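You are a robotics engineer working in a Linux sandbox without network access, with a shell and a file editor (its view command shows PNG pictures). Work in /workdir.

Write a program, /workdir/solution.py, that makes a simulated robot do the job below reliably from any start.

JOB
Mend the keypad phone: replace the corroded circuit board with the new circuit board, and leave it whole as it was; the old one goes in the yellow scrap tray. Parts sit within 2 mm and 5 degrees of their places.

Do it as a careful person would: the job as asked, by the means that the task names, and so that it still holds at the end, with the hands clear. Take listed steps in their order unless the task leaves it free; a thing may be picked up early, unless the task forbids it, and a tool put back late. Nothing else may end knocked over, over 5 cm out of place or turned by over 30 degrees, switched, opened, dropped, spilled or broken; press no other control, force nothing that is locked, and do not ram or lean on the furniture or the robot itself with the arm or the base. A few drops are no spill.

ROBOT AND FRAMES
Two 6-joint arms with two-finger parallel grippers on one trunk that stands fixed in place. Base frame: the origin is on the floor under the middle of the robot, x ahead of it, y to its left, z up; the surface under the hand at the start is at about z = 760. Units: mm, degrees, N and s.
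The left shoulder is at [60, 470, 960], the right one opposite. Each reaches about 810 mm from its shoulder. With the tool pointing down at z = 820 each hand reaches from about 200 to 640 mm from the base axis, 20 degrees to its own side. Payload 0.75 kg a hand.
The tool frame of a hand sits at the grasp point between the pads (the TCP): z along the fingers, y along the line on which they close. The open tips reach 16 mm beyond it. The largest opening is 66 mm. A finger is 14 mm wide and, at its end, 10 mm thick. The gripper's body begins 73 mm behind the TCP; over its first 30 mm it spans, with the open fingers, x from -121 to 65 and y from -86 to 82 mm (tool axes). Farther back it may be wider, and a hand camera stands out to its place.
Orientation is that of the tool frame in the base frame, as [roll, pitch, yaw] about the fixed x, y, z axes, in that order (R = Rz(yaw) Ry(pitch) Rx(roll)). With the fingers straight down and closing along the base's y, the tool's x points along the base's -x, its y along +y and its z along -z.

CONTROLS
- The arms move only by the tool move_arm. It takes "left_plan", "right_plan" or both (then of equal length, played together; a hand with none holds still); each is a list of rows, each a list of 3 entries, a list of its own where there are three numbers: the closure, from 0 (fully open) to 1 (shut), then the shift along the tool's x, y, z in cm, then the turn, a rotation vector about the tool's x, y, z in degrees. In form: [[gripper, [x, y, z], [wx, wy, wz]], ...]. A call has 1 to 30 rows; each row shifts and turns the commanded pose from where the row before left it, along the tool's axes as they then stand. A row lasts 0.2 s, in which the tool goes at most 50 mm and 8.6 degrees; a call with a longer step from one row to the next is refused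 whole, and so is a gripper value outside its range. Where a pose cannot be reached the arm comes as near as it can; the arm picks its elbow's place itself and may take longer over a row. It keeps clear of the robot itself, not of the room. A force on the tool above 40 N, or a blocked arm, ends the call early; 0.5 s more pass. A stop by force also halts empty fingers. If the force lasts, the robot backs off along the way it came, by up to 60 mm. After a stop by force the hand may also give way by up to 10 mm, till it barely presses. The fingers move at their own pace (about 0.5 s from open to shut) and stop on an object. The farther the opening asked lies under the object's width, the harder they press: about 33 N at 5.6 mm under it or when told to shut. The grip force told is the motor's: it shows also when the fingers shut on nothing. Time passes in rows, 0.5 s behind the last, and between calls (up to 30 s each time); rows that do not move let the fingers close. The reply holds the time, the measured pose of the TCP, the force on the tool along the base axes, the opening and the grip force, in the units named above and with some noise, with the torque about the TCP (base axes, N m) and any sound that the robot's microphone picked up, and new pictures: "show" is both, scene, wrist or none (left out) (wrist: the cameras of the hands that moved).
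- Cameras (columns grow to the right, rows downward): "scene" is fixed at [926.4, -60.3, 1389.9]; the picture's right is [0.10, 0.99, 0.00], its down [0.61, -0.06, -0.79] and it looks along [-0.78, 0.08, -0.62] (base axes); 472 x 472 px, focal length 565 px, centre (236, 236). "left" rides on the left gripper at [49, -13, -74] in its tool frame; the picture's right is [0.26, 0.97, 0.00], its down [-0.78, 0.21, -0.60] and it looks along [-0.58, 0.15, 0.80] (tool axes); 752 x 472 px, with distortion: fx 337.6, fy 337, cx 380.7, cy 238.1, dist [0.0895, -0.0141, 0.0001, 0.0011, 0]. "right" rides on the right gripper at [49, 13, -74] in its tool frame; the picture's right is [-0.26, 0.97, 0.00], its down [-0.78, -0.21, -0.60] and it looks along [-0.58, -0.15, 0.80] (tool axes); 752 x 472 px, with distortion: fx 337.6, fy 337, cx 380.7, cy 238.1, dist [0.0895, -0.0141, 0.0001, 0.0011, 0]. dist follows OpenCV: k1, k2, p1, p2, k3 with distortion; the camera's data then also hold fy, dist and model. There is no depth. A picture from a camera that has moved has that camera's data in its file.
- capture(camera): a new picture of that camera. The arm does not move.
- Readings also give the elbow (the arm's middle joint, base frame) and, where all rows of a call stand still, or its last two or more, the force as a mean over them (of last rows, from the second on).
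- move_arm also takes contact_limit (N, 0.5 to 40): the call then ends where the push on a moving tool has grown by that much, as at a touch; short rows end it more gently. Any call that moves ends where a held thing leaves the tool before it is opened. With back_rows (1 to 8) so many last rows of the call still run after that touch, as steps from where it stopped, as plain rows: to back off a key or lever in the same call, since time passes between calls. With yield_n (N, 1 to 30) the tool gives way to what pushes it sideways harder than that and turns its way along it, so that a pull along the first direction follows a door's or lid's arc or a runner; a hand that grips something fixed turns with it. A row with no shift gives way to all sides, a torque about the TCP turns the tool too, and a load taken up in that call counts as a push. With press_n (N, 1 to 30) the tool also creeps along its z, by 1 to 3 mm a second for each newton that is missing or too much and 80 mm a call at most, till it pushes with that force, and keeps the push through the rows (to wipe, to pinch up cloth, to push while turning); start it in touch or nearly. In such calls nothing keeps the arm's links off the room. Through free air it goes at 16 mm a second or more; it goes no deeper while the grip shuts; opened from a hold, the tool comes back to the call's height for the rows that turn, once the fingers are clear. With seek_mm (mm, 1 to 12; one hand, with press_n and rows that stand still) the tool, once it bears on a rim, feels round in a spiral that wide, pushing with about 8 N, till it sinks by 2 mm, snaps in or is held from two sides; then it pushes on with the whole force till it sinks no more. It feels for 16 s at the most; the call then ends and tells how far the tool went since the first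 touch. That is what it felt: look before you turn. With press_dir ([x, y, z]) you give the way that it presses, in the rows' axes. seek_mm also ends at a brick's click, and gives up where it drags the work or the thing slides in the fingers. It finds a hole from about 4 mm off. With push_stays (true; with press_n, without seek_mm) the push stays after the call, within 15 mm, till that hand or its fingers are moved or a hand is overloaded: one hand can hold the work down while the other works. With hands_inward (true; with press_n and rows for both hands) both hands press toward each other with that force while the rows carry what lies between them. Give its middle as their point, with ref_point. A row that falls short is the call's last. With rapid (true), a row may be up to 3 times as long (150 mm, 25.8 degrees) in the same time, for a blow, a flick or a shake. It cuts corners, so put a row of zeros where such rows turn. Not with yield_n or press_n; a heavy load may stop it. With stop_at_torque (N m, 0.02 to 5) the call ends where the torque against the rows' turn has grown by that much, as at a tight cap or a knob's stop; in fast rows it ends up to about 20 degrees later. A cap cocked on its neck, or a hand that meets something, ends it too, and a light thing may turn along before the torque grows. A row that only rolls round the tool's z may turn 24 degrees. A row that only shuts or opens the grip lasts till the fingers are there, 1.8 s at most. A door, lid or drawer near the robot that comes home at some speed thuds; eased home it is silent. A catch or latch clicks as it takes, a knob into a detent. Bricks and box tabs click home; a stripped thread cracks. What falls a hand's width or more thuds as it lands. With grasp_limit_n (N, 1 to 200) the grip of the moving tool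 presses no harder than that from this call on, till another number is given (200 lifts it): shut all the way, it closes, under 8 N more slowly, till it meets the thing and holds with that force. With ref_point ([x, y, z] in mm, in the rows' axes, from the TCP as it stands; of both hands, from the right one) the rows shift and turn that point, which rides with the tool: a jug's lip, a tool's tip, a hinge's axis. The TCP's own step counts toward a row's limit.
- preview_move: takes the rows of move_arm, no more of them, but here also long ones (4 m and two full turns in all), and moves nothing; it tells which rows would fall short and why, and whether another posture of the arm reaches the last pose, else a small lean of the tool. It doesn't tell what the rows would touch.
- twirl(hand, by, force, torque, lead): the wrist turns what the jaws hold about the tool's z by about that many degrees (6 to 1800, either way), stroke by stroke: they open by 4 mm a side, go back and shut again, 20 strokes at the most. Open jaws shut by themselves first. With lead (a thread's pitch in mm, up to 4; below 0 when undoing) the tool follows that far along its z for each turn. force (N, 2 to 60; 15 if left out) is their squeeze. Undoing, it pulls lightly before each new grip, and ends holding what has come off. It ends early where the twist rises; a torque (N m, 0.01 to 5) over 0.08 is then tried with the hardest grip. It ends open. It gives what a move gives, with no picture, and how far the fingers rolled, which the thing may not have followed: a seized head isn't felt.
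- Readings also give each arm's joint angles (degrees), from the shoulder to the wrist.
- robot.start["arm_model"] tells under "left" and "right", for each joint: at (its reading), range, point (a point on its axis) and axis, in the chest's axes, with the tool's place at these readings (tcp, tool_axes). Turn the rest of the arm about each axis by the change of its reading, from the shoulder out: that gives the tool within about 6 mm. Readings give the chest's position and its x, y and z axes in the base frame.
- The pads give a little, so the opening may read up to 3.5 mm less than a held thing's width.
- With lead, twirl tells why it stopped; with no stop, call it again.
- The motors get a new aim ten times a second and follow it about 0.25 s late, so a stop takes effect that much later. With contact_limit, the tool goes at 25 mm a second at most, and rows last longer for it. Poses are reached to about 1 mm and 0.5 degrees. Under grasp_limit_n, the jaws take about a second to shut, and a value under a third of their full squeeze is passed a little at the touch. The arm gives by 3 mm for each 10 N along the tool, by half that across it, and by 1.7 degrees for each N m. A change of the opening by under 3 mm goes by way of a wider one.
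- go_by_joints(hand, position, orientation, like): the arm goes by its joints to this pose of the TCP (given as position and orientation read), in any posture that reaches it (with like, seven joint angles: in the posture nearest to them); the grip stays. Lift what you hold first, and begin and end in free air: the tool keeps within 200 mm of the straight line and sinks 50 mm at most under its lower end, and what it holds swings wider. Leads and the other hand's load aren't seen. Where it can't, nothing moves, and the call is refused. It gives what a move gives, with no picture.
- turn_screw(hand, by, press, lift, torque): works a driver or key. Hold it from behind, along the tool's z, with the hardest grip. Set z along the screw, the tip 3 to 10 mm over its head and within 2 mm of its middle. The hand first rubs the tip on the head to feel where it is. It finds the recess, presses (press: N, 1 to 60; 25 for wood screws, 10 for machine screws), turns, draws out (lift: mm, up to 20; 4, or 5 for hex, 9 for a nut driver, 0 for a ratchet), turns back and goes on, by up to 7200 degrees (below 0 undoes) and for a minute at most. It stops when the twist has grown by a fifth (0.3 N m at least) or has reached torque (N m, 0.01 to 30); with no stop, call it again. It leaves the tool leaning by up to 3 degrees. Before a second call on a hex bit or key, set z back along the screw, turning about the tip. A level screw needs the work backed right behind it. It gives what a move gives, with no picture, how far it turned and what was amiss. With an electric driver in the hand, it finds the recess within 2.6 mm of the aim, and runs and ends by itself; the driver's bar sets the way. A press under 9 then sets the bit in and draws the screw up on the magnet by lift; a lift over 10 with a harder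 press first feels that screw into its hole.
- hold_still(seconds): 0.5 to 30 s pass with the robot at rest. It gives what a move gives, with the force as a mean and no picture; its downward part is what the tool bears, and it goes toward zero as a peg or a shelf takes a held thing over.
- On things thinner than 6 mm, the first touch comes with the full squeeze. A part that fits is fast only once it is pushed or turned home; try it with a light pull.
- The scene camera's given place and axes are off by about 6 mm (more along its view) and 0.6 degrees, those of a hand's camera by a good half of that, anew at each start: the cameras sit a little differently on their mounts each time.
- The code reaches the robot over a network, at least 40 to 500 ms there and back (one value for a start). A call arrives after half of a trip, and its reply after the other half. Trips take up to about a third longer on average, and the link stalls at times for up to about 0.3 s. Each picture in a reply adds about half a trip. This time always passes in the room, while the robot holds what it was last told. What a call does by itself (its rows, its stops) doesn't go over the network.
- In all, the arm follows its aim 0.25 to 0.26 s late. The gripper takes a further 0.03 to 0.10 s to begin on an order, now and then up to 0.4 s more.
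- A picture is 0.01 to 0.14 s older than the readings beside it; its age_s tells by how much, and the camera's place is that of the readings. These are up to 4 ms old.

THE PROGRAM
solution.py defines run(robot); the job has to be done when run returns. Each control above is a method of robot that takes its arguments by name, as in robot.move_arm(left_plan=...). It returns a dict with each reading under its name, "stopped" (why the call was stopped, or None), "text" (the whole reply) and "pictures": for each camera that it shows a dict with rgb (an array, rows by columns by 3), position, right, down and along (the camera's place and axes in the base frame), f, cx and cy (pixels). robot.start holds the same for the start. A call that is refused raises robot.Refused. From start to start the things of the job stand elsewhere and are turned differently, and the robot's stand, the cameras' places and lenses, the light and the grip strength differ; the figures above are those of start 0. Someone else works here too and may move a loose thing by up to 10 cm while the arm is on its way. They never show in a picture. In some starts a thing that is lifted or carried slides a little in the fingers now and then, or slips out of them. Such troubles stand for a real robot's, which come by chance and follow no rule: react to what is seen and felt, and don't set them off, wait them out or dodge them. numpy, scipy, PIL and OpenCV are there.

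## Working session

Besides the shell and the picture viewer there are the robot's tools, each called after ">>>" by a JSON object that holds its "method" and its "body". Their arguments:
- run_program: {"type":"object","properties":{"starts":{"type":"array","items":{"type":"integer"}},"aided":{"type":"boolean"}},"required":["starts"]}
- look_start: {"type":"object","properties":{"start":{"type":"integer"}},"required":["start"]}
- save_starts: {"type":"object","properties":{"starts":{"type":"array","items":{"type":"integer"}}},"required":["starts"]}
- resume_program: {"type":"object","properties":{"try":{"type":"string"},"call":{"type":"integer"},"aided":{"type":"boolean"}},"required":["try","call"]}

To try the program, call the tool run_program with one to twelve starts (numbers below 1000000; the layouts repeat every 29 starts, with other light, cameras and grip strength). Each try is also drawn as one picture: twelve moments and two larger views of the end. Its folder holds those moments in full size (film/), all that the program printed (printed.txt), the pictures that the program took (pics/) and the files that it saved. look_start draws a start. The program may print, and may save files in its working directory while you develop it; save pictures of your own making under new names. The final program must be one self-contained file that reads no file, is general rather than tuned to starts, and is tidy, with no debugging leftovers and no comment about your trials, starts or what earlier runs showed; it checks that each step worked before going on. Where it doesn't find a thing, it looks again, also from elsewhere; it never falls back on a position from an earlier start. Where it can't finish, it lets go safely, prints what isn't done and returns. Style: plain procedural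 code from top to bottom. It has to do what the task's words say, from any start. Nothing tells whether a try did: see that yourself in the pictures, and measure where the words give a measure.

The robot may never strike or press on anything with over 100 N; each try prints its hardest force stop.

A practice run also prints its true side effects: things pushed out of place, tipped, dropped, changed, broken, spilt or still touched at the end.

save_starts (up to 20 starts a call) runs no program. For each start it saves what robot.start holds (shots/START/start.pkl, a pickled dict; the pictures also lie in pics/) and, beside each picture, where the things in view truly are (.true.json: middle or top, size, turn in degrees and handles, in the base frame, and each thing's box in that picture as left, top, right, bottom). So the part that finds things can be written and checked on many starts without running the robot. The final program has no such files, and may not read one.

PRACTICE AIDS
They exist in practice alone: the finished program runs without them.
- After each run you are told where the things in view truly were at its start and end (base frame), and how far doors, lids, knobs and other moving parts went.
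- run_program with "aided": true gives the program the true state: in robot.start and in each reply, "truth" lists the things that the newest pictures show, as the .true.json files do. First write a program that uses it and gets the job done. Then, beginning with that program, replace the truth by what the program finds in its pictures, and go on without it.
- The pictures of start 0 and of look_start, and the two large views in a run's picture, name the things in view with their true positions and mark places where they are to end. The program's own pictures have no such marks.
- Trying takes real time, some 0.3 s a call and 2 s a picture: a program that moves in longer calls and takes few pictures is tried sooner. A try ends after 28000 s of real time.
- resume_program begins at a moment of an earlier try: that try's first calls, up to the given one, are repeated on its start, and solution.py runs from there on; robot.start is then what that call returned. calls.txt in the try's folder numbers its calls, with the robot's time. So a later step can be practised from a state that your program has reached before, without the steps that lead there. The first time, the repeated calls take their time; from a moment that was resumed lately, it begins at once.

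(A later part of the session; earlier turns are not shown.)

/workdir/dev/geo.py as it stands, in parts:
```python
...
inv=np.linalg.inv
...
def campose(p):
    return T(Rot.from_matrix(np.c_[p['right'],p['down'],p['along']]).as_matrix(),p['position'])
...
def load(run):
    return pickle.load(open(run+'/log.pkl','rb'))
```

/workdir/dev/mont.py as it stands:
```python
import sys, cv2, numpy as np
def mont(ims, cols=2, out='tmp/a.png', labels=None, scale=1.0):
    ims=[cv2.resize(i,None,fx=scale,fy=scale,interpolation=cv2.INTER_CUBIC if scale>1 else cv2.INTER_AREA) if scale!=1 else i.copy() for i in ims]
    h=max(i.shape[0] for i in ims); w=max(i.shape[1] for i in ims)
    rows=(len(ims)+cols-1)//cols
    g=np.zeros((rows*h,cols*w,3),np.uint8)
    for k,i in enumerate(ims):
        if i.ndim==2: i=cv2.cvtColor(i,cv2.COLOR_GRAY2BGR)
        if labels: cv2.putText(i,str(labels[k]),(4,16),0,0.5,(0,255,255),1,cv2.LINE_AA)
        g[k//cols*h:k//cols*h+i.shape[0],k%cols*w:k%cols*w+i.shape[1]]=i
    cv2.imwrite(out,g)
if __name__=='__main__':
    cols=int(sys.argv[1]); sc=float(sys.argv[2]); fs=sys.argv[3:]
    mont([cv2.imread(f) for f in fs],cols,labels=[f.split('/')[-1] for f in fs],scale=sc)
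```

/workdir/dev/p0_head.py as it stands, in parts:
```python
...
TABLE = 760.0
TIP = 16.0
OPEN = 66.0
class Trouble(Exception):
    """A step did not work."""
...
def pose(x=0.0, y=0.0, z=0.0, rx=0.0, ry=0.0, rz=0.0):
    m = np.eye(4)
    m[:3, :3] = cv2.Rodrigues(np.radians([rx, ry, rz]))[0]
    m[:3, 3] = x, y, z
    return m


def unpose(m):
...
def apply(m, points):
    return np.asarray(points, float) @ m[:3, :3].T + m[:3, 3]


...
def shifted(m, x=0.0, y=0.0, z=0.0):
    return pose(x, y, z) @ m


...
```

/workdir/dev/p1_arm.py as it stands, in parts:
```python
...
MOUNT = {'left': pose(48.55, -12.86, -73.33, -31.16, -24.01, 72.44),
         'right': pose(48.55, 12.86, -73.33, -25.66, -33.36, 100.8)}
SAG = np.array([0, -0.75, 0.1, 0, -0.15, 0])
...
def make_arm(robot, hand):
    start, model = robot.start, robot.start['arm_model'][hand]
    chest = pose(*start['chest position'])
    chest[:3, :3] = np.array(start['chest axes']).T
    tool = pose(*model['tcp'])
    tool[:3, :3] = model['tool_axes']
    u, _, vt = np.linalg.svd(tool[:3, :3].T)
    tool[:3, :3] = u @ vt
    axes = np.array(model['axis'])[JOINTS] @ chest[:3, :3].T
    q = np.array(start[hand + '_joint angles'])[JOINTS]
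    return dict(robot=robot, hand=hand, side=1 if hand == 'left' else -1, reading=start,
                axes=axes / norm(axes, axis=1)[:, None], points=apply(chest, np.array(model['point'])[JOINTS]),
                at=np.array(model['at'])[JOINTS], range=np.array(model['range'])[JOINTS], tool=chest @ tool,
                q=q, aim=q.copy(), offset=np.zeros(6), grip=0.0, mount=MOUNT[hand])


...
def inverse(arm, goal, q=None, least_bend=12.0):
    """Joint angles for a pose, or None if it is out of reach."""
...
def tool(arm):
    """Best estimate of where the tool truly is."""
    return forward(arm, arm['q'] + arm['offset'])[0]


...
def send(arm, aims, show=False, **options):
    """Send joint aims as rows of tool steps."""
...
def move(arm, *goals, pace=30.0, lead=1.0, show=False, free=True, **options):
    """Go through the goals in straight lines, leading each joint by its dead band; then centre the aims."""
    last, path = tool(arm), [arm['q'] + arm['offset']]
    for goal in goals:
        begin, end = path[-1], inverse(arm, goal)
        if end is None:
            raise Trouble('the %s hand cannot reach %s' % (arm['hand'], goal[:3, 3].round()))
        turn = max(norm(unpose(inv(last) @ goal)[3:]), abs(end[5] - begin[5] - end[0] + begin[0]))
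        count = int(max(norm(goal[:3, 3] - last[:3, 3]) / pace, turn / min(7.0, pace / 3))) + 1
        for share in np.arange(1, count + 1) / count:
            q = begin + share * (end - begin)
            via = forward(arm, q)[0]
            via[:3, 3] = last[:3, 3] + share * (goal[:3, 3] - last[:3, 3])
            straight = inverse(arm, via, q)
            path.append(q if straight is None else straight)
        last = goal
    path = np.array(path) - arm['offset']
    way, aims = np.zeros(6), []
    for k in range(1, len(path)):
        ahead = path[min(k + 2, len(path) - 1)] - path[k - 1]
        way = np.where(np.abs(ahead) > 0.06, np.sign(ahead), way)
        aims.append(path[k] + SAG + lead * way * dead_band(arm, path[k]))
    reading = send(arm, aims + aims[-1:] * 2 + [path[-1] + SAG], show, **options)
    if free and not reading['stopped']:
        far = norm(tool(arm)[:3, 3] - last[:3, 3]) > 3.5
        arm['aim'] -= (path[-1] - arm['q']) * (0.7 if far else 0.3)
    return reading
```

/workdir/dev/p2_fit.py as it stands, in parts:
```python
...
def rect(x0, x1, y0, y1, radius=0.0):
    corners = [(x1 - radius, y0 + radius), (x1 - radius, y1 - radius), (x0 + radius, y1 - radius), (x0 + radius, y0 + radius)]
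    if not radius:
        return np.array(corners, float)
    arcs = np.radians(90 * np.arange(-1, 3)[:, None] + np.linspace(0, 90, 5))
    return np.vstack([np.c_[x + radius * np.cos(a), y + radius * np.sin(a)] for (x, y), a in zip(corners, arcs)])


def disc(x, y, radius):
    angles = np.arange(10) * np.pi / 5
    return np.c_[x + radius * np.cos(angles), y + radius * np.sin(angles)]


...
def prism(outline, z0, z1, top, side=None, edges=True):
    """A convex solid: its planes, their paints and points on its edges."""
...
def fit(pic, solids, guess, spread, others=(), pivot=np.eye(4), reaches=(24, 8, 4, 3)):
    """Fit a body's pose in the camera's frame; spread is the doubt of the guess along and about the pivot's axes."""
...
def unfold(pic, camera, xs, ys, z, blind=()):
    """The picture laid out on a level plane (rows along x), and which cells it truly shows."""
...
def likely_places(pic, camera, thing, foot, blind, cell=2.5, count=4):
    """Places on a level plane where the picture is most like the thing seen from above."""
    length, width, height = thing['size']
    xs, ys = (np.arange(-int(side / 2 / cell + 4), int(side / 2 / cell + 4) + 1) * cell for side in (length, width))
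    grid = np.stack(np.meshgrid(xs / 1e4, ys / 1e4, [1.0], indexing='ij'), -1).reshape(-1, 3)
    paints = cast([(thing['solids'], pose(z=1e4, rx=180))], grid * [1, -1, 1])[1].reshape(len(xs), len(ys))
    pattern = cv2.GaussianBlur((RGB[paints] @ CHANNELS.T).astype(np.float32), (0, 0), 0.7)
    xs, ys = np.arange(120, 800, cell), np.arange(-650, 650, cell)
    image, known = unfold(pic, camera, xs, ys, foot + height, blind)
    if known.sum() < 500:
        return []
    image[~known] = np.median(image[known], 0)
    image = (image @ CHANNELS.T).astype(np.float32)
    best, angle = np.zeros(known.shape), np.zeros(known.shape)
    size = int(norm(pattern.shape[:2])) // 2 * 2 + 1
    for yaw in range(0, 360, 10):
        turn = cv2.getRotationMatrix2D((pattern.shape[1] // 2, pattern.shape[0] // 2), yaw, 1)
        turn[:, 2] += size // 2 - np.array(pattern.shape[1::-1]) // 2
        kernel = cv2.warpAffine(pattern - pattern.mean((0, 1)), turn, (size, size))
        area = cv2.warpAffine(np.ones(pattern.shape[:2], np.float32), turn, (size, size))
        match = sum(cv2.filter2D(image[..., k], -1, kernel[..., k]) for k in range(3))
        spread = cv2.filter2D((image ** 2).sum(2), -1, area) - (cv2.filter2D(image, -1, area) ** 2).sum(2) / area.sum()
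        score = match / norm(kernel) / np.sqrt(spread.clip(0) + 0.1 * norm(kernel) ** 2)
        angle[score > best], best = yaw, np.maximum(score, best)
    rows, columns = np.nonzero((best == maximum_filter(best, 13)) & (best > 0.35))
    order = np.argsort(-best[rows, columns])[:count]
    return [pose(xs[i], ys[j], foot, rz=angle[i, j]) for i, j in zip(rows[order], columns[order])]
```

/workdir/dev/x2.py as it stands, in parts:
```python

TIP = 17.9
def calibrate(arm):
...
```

View /workdir/tmp/a.png

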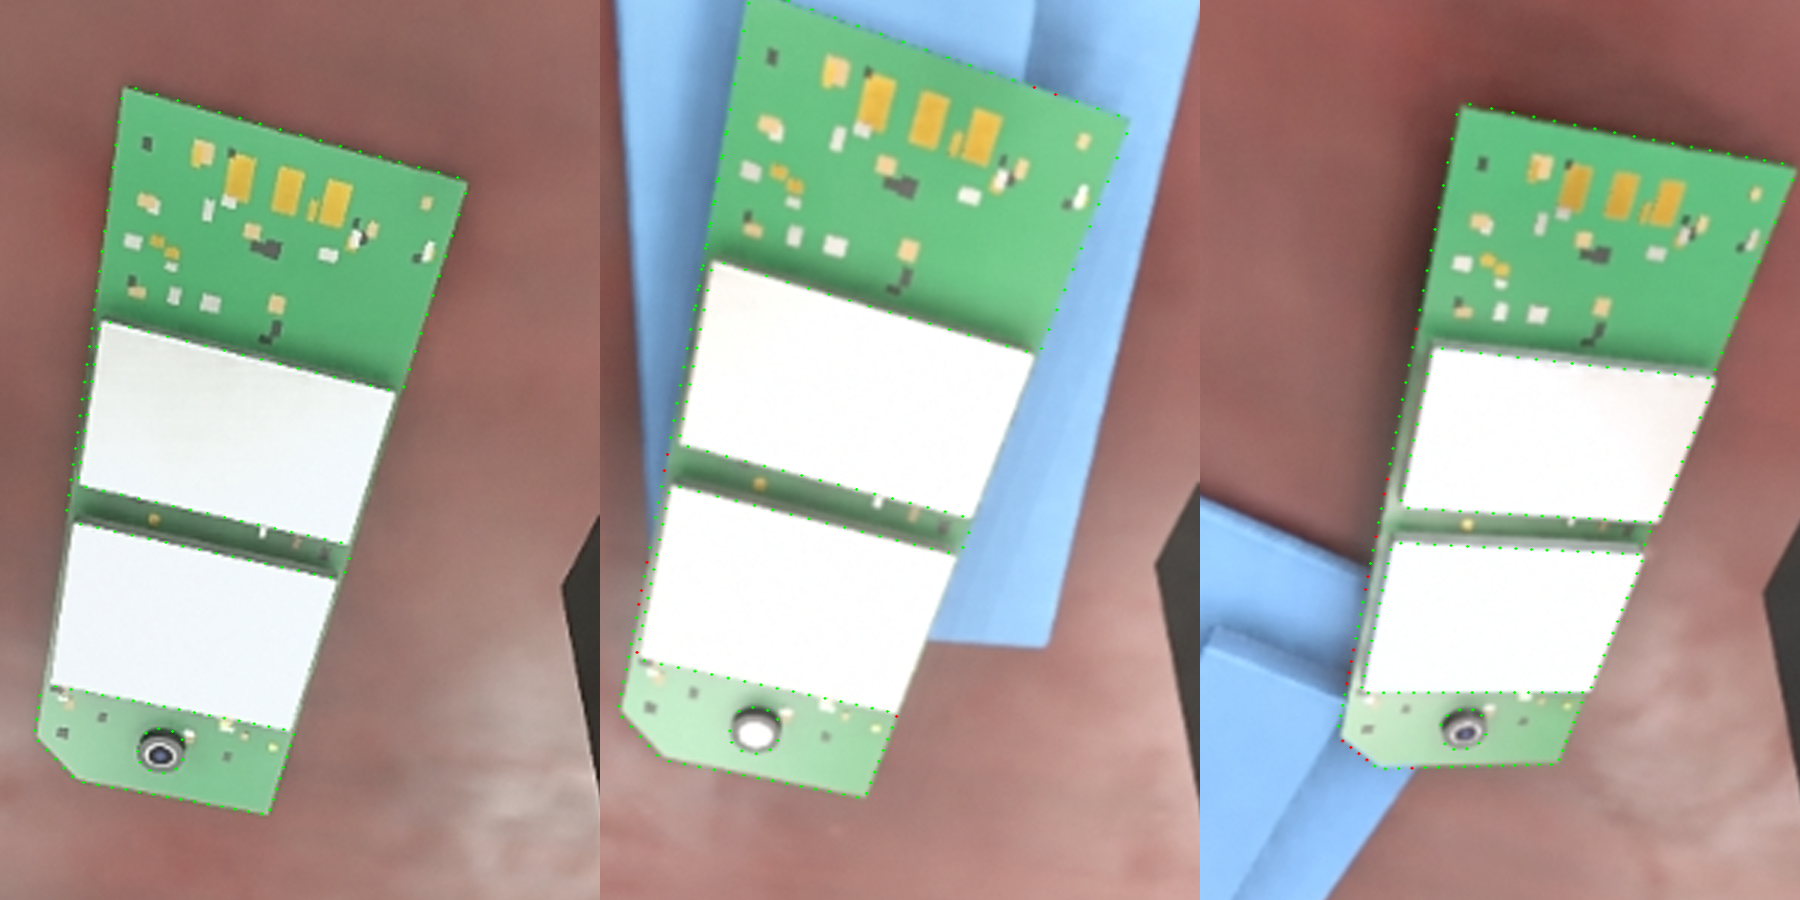

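```bash
cd /workdir; python3 - <<'EOF'
s=open('dev/p2_fit.py').read()
a=s.index("    xs, ys = np.arange(120, 800, cell)"); b=s.index("    image[~known] = np.median")
s=s[:a]+'''    xs, ys = np.arange(120, 740, cell), np.arange(-650, 650, cell)
    image, known = unfold(pic, camera, xs, ys, foot + height, blind)
    if known.sum() < 500:
        return []
    left, top, columns, rows = cv2.boundingRect(known.astype(np.uint8))
    down, across = slice(max(top - 12, 0), top + rows + 12), slice(max(left - 12, 0), left + columns + 12)
    xs, ys, image, known = xs[down], ys[across], image[down, across], known[down, across]
'''+s[b:]
a=s.index("    for yaw in range(0, 360, 10):"); b=s.index("    rows, columns = np.nonzero((best")
s=s[:a]+'''    for yaw in range(0, 180, 10):
        turn = cv2.getRotationMatrix2D((pattern.shape[1] // 2, pattern.shape[0] // 2), yaw, 1)
        turn[:, 2] += size // 2 - np.array(pattern.shape[1::-1]) // 2
        kernel = cv2.warpAffine(pattern - pattern.mean((0, 1)), turn, (size, size))
        area = cv2.warpAffine(np.ones(pattern.shape[:2], np.float32), turn, (size, size))
        spread = cv2.filter2D((image ** 2).sum(2), -1, area) - (cv2.filter2D(image, -1, area) ** 2).sum(2) / area.sum()
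        for half in (0, 180):
            match = sum(cv2.filter2D(image[..., k], -1, np.rot90(kernel[..., k], half // 90).copy()) for k in range(3))
            score = match / norm(kernel) / np.sqrt(spread.clip(0) + 0.1 * norm(kernel) ** 2)
            angle[score > best], best = yaw + half, np.maximum(score, best)
'''+s[b:]
open('dev/p2_fit.py','w').write(s)

s=open('dev/p1_arm.py').read()
s=s.replace("""    reading = send(arm, aims + aims[-1:] * 2 + [path[-1] + SAG], show, **options)
""","""    reading = send(arm, aims + aims[-1:] * 2 + [path[-1] + SAG], show, **options)
    if reading['stopped'] and 'contact_limit' not in options:
        raise Trouble('the %s hand was stopped: %s' % (arm['hand'], reading['stopped']))
""")
s=s.replace("grip=0.0, mount=MOUNT[hand])","grip=0.0, mount=MOUNT[hand], holds=None, held=None)")
s+='''

def set_grip(arm, gap, show=False):
    arm['grip'] = float(np.clip(1 - gap / OPEN, 0, 1))
    return send(arm, [arm['aim']] * 3, show)


def reach(arm, goal):
    """Distance from the shoulder to the wrist."""
    return norm(apply(goal, [0, 0, -200]) - arm['points'][1])


def can_work(arm, goal):
    if not 250 < reach(arm, goal) < 590:
        return False
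    q = inverse(arm, goal, least_bend=28)
    return q is not None and abs(q[5]) < 155


def pulled_in(arm, goal):
    """The pose, moved level toward the shoulder as far as the arm needs it."""
    inward = (arm['points'][1, :2] - goal[:2, 3]) / norm(arm['points'][1, :2] - goal[:2, 3])
    for _ in range(150):
        if reach(arm, goal) < 592:
            break
        goal = shifted(goal, *(4 * inward))
    return goal


def travel(arm, goal, height, **options):
    """Go up to a height over the table, across, and down to the goal."""
    here = tool(arm)
    ends = [pulled_in(arm, shifted(m, z=TABLE + height - m[2, 3])) for m in (here, goal) if m[2, 3] < TABLE + height - 3]
    return move(arm, *ends, goal, **options)
'''
open('dev/p1_arm.py','w').write(s)
s=open('dev/p0_head.py').read()
s=s.replace("TIP = 16.0","TIP = 17.9")
open('dev/p0_head.py','w').write(s)
EOF
cat > dev/p3_models.py <<'EOF'


# ---------------------------------------------------------------- the things (x along them, z up from their foot)

def board(paint, shield):
    outline = np.array([[54.1, -13], [54.1, 21.15], [-54.1, 21.15], [-54.1, -21.15], [45.9, -21.15]])
    solids = [prism(outline, 0, 1.5, paint), prism(disc(42.9, 0, 4), 1.5, 4, 'dark'),
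              prism(rect(-27.65, -3.75, -20, 20), 1.5, 4.55, shield, paint), prism(rect(2.3, 32.15, -20, 20), 1.5, 4.55, shield, paint)]
    return dict(size=(108, 42, 5), seat=pose(0, 0, 26), grips=(-20, -12, 12, 20, 28), tips=-0.3, solids=solids)


THINGS = {
    'holder': dict(size=(150, 96, 26), solids=[
        prism(rect(-74.7, 74.7, -47.6, 47.6), 0, 10.7, 'plate', 'plate_side'),
        prism(rect(-58.75, 58.75, -25.7, 25.7, 7), 20.2, 25.05, 'blue', 'blue_side'),
        prism(rect(-49.8, 4.8, -19.2, 19.2), 25.05, 25.1, 'white'), prism(rect(9.7, 47.6, -18.2, 18.2), 25.05, 25.1, 'white'),
        *[prism(rect(x - 5.35, x + 5.35, -16.7, 16.7), 10.7, 22.2, 'dark') for x in (-64.45, 64.45)],
        *[prism(disc(x, y, 2.8), 22.2, 22.5, 'steel') for x in (-64.9, 64.9) for y in (-10, 10)]]),
    'tray': dict(size=(150, 85, 22), solids=[prism(rect(-75, 75, -42.7, 42.7, 8.4), 9, 22, 'yellow')]),
    'rest': dict(size=(120, 64, 5), solids=[prism(rect(-60, 60, -32, 32), 0, 4, 'sky'), prism(rect(-45, 45, -13, 13), 4, 11, 'sky')]),
    'cover': dict(size=(119, 53, 8), seat=pose(0, 0, 34), grips=(-18, 0, 18), tips=2.2, solids=[
        prism(rect(-59.5, 59.5, -26.4, 26.4, 7.3), 0, 8.1, 'blue', 'blue_side'), prism(rect(37.7, 47.3, -5, 5), 8.1, 8.15, 'black')]),
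    'battery': dict(size=(62, 40, 7.5), seat=pose(-16.6, 0, 34), grips=(0,), tips=2.0, solids=[
        prism(rect(-30.8, 30.8, -19.8, 19.8), 0, 7.45, 'white'), prism(rect(21.9, 29.6, -19, 19), 7.45, 7.5, 'red')]),
    'frame': dict(size=(118, 52, 8), seat=pose(0, 0, 26), grips=(-18, 0, 18), tips=2.5, solids=[
        prism(rect(-59.2, 59.2, -25.65, 25.65, 7), 0, 8.15, 'dark'), prism(rect(24, 54, -23, 23), 8.15, 11.5, 'dark'),
        prism(rect(-37.4, -3.4, -15, 15), 8.15, 8.2, 'white'), prism(rect(2.35, 6.5, -18, 18), 8.15, 8.2, 'red')]),
    'old board': board('mould', 'mould'),
    'new board': board('green', 'white')}


def phone_solids(parts):
    """The holder and the parts that are seated in it, as one body."""
    solids = list(THINGS['holder']['solids'])
    for name in parts:
        shift = THINGS[name]['seat'][:3, 3]
        for solid in THINGS[name]['solids']:
            planes = solid['planes'] + np.outer(solid['planes'][:, :3] @ shift, [0, 0, 0, 1])
            solids.append(dict(solid, planes=planes, edges=solid['edges'] + np.r_[shift, 0, 0, 0]))
    return solids


def corners(name, place):
    length, width, _ = THINGS[name]['size']
    return apply(place, np.c_[rect(-length / 2, length / 2, -width / 2, width / 2), np.zeros(4)])
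EOF
cat > tmp/q9.py <<'EOF'
exec(open('dev/off.py').read())
from geo import campose
import json,time
full=dict(size=(119,53,42),solids=phone_solids(['frame','battery','cover']))
cov=dict(THINGS['cover'])
for s in range(0,32):
    d=pickle.load(open(f'shots/{s}/start.pkl','rb')); pic=d['pictures']['scene']; cam=campose(pic)
    T={t['name']:t for t in json.load(open(f'shots/{s}/pics/000_scene.true.json'))['things'] if 'centre' in t}
    out=[]
    for nm,tn,th,foot in (('holder','keypad phone holder',None,0),('new board','new circuit board',None,2),('tray','yellow scrap tray',None,0),('rest','board rest',None,0)):
        t=time.time()
        if nm=='holder': c=[p@pose(z=-34) for p in likely_places(pic,cam,cov,TABLE+34,[])]; S=full['solids']
        else: c=likely_places(pic,cam,THINGS[nm],TABLE+foot,[]); S=THINGS[nm]['solids']
        fs=[fit(pic,S,inv(cam)@p@pose(rz=a),(5,5,4,8 if nm=='new board' else 1,6 if nm=='new board' else 1,6),reaches=(10,4,3)) for p in c for a in ((0,180) if nm in('holder','new board') else (0,))]
        fs.sort(key=lambda f:-f['share'])
        if not fs or tn not in T: out.append(nm+' --'); continue
        g=pose(*T[tn]['centre'],rz=T[tn]['yaw']+90); e=[unpose(inv(g)@cam@f['seen']) for f in fs]
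        other=[f['share'] for f,x in zip(fs,e) if norm(x[:2]-e[0][:2])>25]
        out.append('%s %3.0f %4.0f %.2f/%.2f/%.2f %.1fs'%(nm[0],norm(e[0][:2]),e[0][5],fs[0]['share'],fs[1]['share'] if len(fs)>1 else 0,max(other,default=0),time.time()-t))
    print(s,' | '.join(out))
EOF
python3 tmp/q9.py
```

```text
0 h  13    1 0.97/0.94/0.31 3.3s | n  10    1 0.91/0.71/0.44 2.3s | t  18    1 1.00/0.44/0.44 1.6s | r   8    1 0.94/0.54/0.54 1.5s
1 h  10   -0 0.99/0.97/0.42 4.1s | n  11    2 0.91/0.76/0.64 2.5s | t  13   -0 1.00/0.00/0.00 3.0s | r  10   -1 0.83/0.83/0.83 2.3s
2 h   9   -0 0.88/0.87/0.45 3.6s | n   8    0 0.93/0.71/0.65 1.9s | t   9    0 1.00/0.44/0.44 3.0s | r  10   -0 0.82/0.67/0.67 2.4s
3 h   2   -0 0.94/0.93/0.32 3.3s | n  45  -43 0.42/0.40/0.38 1.9s | t   9   -0 0.99/0.39/0.39 2.4s | r 136   -0 0.95/0.80/0.80 1.9s
4 h   0   -1 1.00/0.98/0.33 3.9s | n   4   -5 0.69/0.60/0.53 2.2s | t   7   -1 1.00/0.36/0.36 2.5s | r 192   18 0.94/0.89/0.89 2.1s
5 h   8    0 0.89/0.85/0.38 3.6s | n   7   -1 0.85/0.68/0.39 1.7s | t   9    0 1.00/0.37/0.37 2.1s | r 178  -17 0.95/0.89/0.89 1.7s
6 h   7   -0 0.99/0.96/0.38 2.9s | n   5    0 0.98/0.74/0.48 1.7s | t  10   -1 0.98/0.36/0.36 1.9s | r   6   -0 1.00/0.87/0.87 1.6s
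7 h  20    0 0.99/0.96/0.36 2.4s | n  23   -1 0.88/0.60/0.44 1.4s | t  11    0 0.99/0.40/0.40 1.0s | r  23 -179 0.97/0.88/0.88 1.2s
8 h   4   -0 0.92/0.88/0.42 2.4s | n   8   -1 0.77/0.48/0.36 1.3s | t   3   -0 1.00/0.45/0.45 1.1s | r 320 -115 0.97/0.74/0.74 1.4s
9 h  12   -0 0.91/0.90/0.33 2.8s | n  14    0 1.00/0.80/0.45 1.5s | t  20    0 0.99/0.61/0.61 1.7s | r  12   -0 1.00/0.85/0.85 1.5s
10 h  14   -0 0.97/0.94/0.27 1.8s | n  15   -1 0.89/0.71/0.38 1.4s | t  15   -1 1.00/0.47/0.47 0.9s | r 202   11 0.83/0.81/0.81 1.3s
11 h   8    0 0.92/0.90/0.35 3.4s | n   7    1 0.89/0.76/0.46 2.2s | t  11   -0 1.00/0.00/0.00 2.5s | r 191  -30 0.97/0.91/0.91 2.1s
12 h  11    0 0.97/0.96/0.33 3.3s | n  21   -4 0.77/0.62/0.46 1.7s | t   6    0 0.99/0.38/0.38 2.1s | r 125   17 0.95/0.83/0.83 1.7s
13 h   7   -0 0.91/0.87/0.56 3.1s | n  10   -3 0.80/0.57/0.42 1.8s | t   8   -0 1.00/0.34/0.34 2.1s | r 336   -4 0.95/0.87/0.87 1.6s
14 h   7   -0 1.00/0.97/0.25 3.3s | n   4    0 1.00/0.81/0.43 1.6s | t   5   -1 1.00/0.49/0.49 1.2s | r   4   -0 1.00/0.85/0.85 1.6s
15 h   5    1 0.99/0.97/0.30 2.6s | n   6    1 0.91/0.63/0.44 1.8s | t   9    0 1.00/0.47/0.47 1.2s | r   5   -0 0.92/0.91/0.91 1.5s
16 h   8    0 0.99/0.96/0.25 2.6s | n   5   -1 0.71/0.56/0.39 1.6s | t  16    0 0.99/0.00/0.00 1.1s | r 154  -23 0.90/0.83/0.83 1.5s
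17 h  15    0 1.00/0.97/0.30 2.3s | n  18    1 0.95/0.73/0.51 1.7s | t  14    0 1.00/0.48/0.48 1.2s | r  15   -0 0.89/0.55/0.55 2.0s
18 h   3    0 0.91/0.89/0.28 2.1s | n   2    0 0.88/0.58/0.43 1.6s | t   5   -0 0.98/0.48/0.48 0.8s | r 368   16 0.99/0.76/0.76 1.3s
19 h   6   -0 0.99/0.96/0.27 2.3s | n  10    0 0.87/0.61/0.50 1.5s | t  11    0 1.00/0.41/0.41 1.2s | r  12 -180 0.86/0.85/0.85 1.5s
20 h   7  180 0.92/0.92/0.29 2.7s | n  11   -2 0.83/0.61/0.49 1.6s | t   6   -0 1.00/0.51/0.51 1.2s | r   7   -1 0.76/0.51/0.51 1.7s
21 h  10    0 0.91/0.88/0.36 3.3s | n  16   -0 0.82/0.63/0.40 1.7s | t  12    0 0.99/0.39/0.39 2.2s | r  14    0 0.95/0.71/0.71 1.7s
22 h   9   -0 0.96/0.94/0.27 2.4s | n  11    0 0.87/0.69/0.43 1.6s | t  13   -0 1.00/0.38/0.38 1.9s | r 201   -2 0.92/0.69/0.69 1.6s
23 h   5   -0 0.98/0.96/0.31 4.1s | n  10    0 1.00/0.74/0.53 2.4s | t  12   -0 1.00/0.41/0.41 2.5s | r   7    0 1.00/0.87/0.87 1.7s
24 h   3   -0 0.95/0.92/0.41 3.1s | n   5    0 0.87/0.67/0.42 1.9s | t   6   -0 1.00/0.43/0.43 2.1s | r   3  180 1.00/0.93/0.93 1.8s
25 h   5   -0 1.00/0.97/0.29 4.1s | n   7   -1 0.87/0.68/0.47 2.4s | t 244  -90 0.64/0.56/0.56 2.2s | r 314 -151 0.89/0.80/0.80 1.8s
26 h  17   -1 0.99/0.97/0.32 3.7s | n  17   -1 0.94/0.77/0.75 1.8s | t  17   -0 1.00/0.52/0.52 3.0s | r  16   -1 0.97/0.91/0.91 2.3s
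27 h  16    1 1.00/0.97/0.31 2.2s | n  15    0 0.84/0.67/0.42 1.6s | t  15    0 0.98/0.00/0.00 1.2s | r  16    1 0.89/0.78/0.78 1.8s
28 h  10    0 0.99/0.97/0.31 3.2s | n  11   -2 0.89/0.59/0.39 2.0s | t  10    0 1.00/0.39/0.39 1.9s | r  11    0 0.89/0.88/0.88 1.8s
29 h   8   -1 0.92/0.90/0.38 3.5s | n  12    1 0.87/0.67/0.49 1.9s | t   3   -1 1.00/0.31/0.31 2.7s | r 138  -28 0.91/0.90/0.90 2.0s
30 h  18   -0 0.98/0.95/0.37 3.7s | n  22    1 0.85/0.70/0.65 2.4s | t  12   -1 1.00/0.39/0.39 3.0s | r  18  179 0.85/0.69/0.69 1.9s
31 h   4    1 0.95/0.93/0.34 3.8s | n   3    1 0.88/0.67/0.54 2.0s | t   1    2 1.00/0.53/0.53 2.4s | r   4    1 1.00/0.80/0.80 1.9s
```

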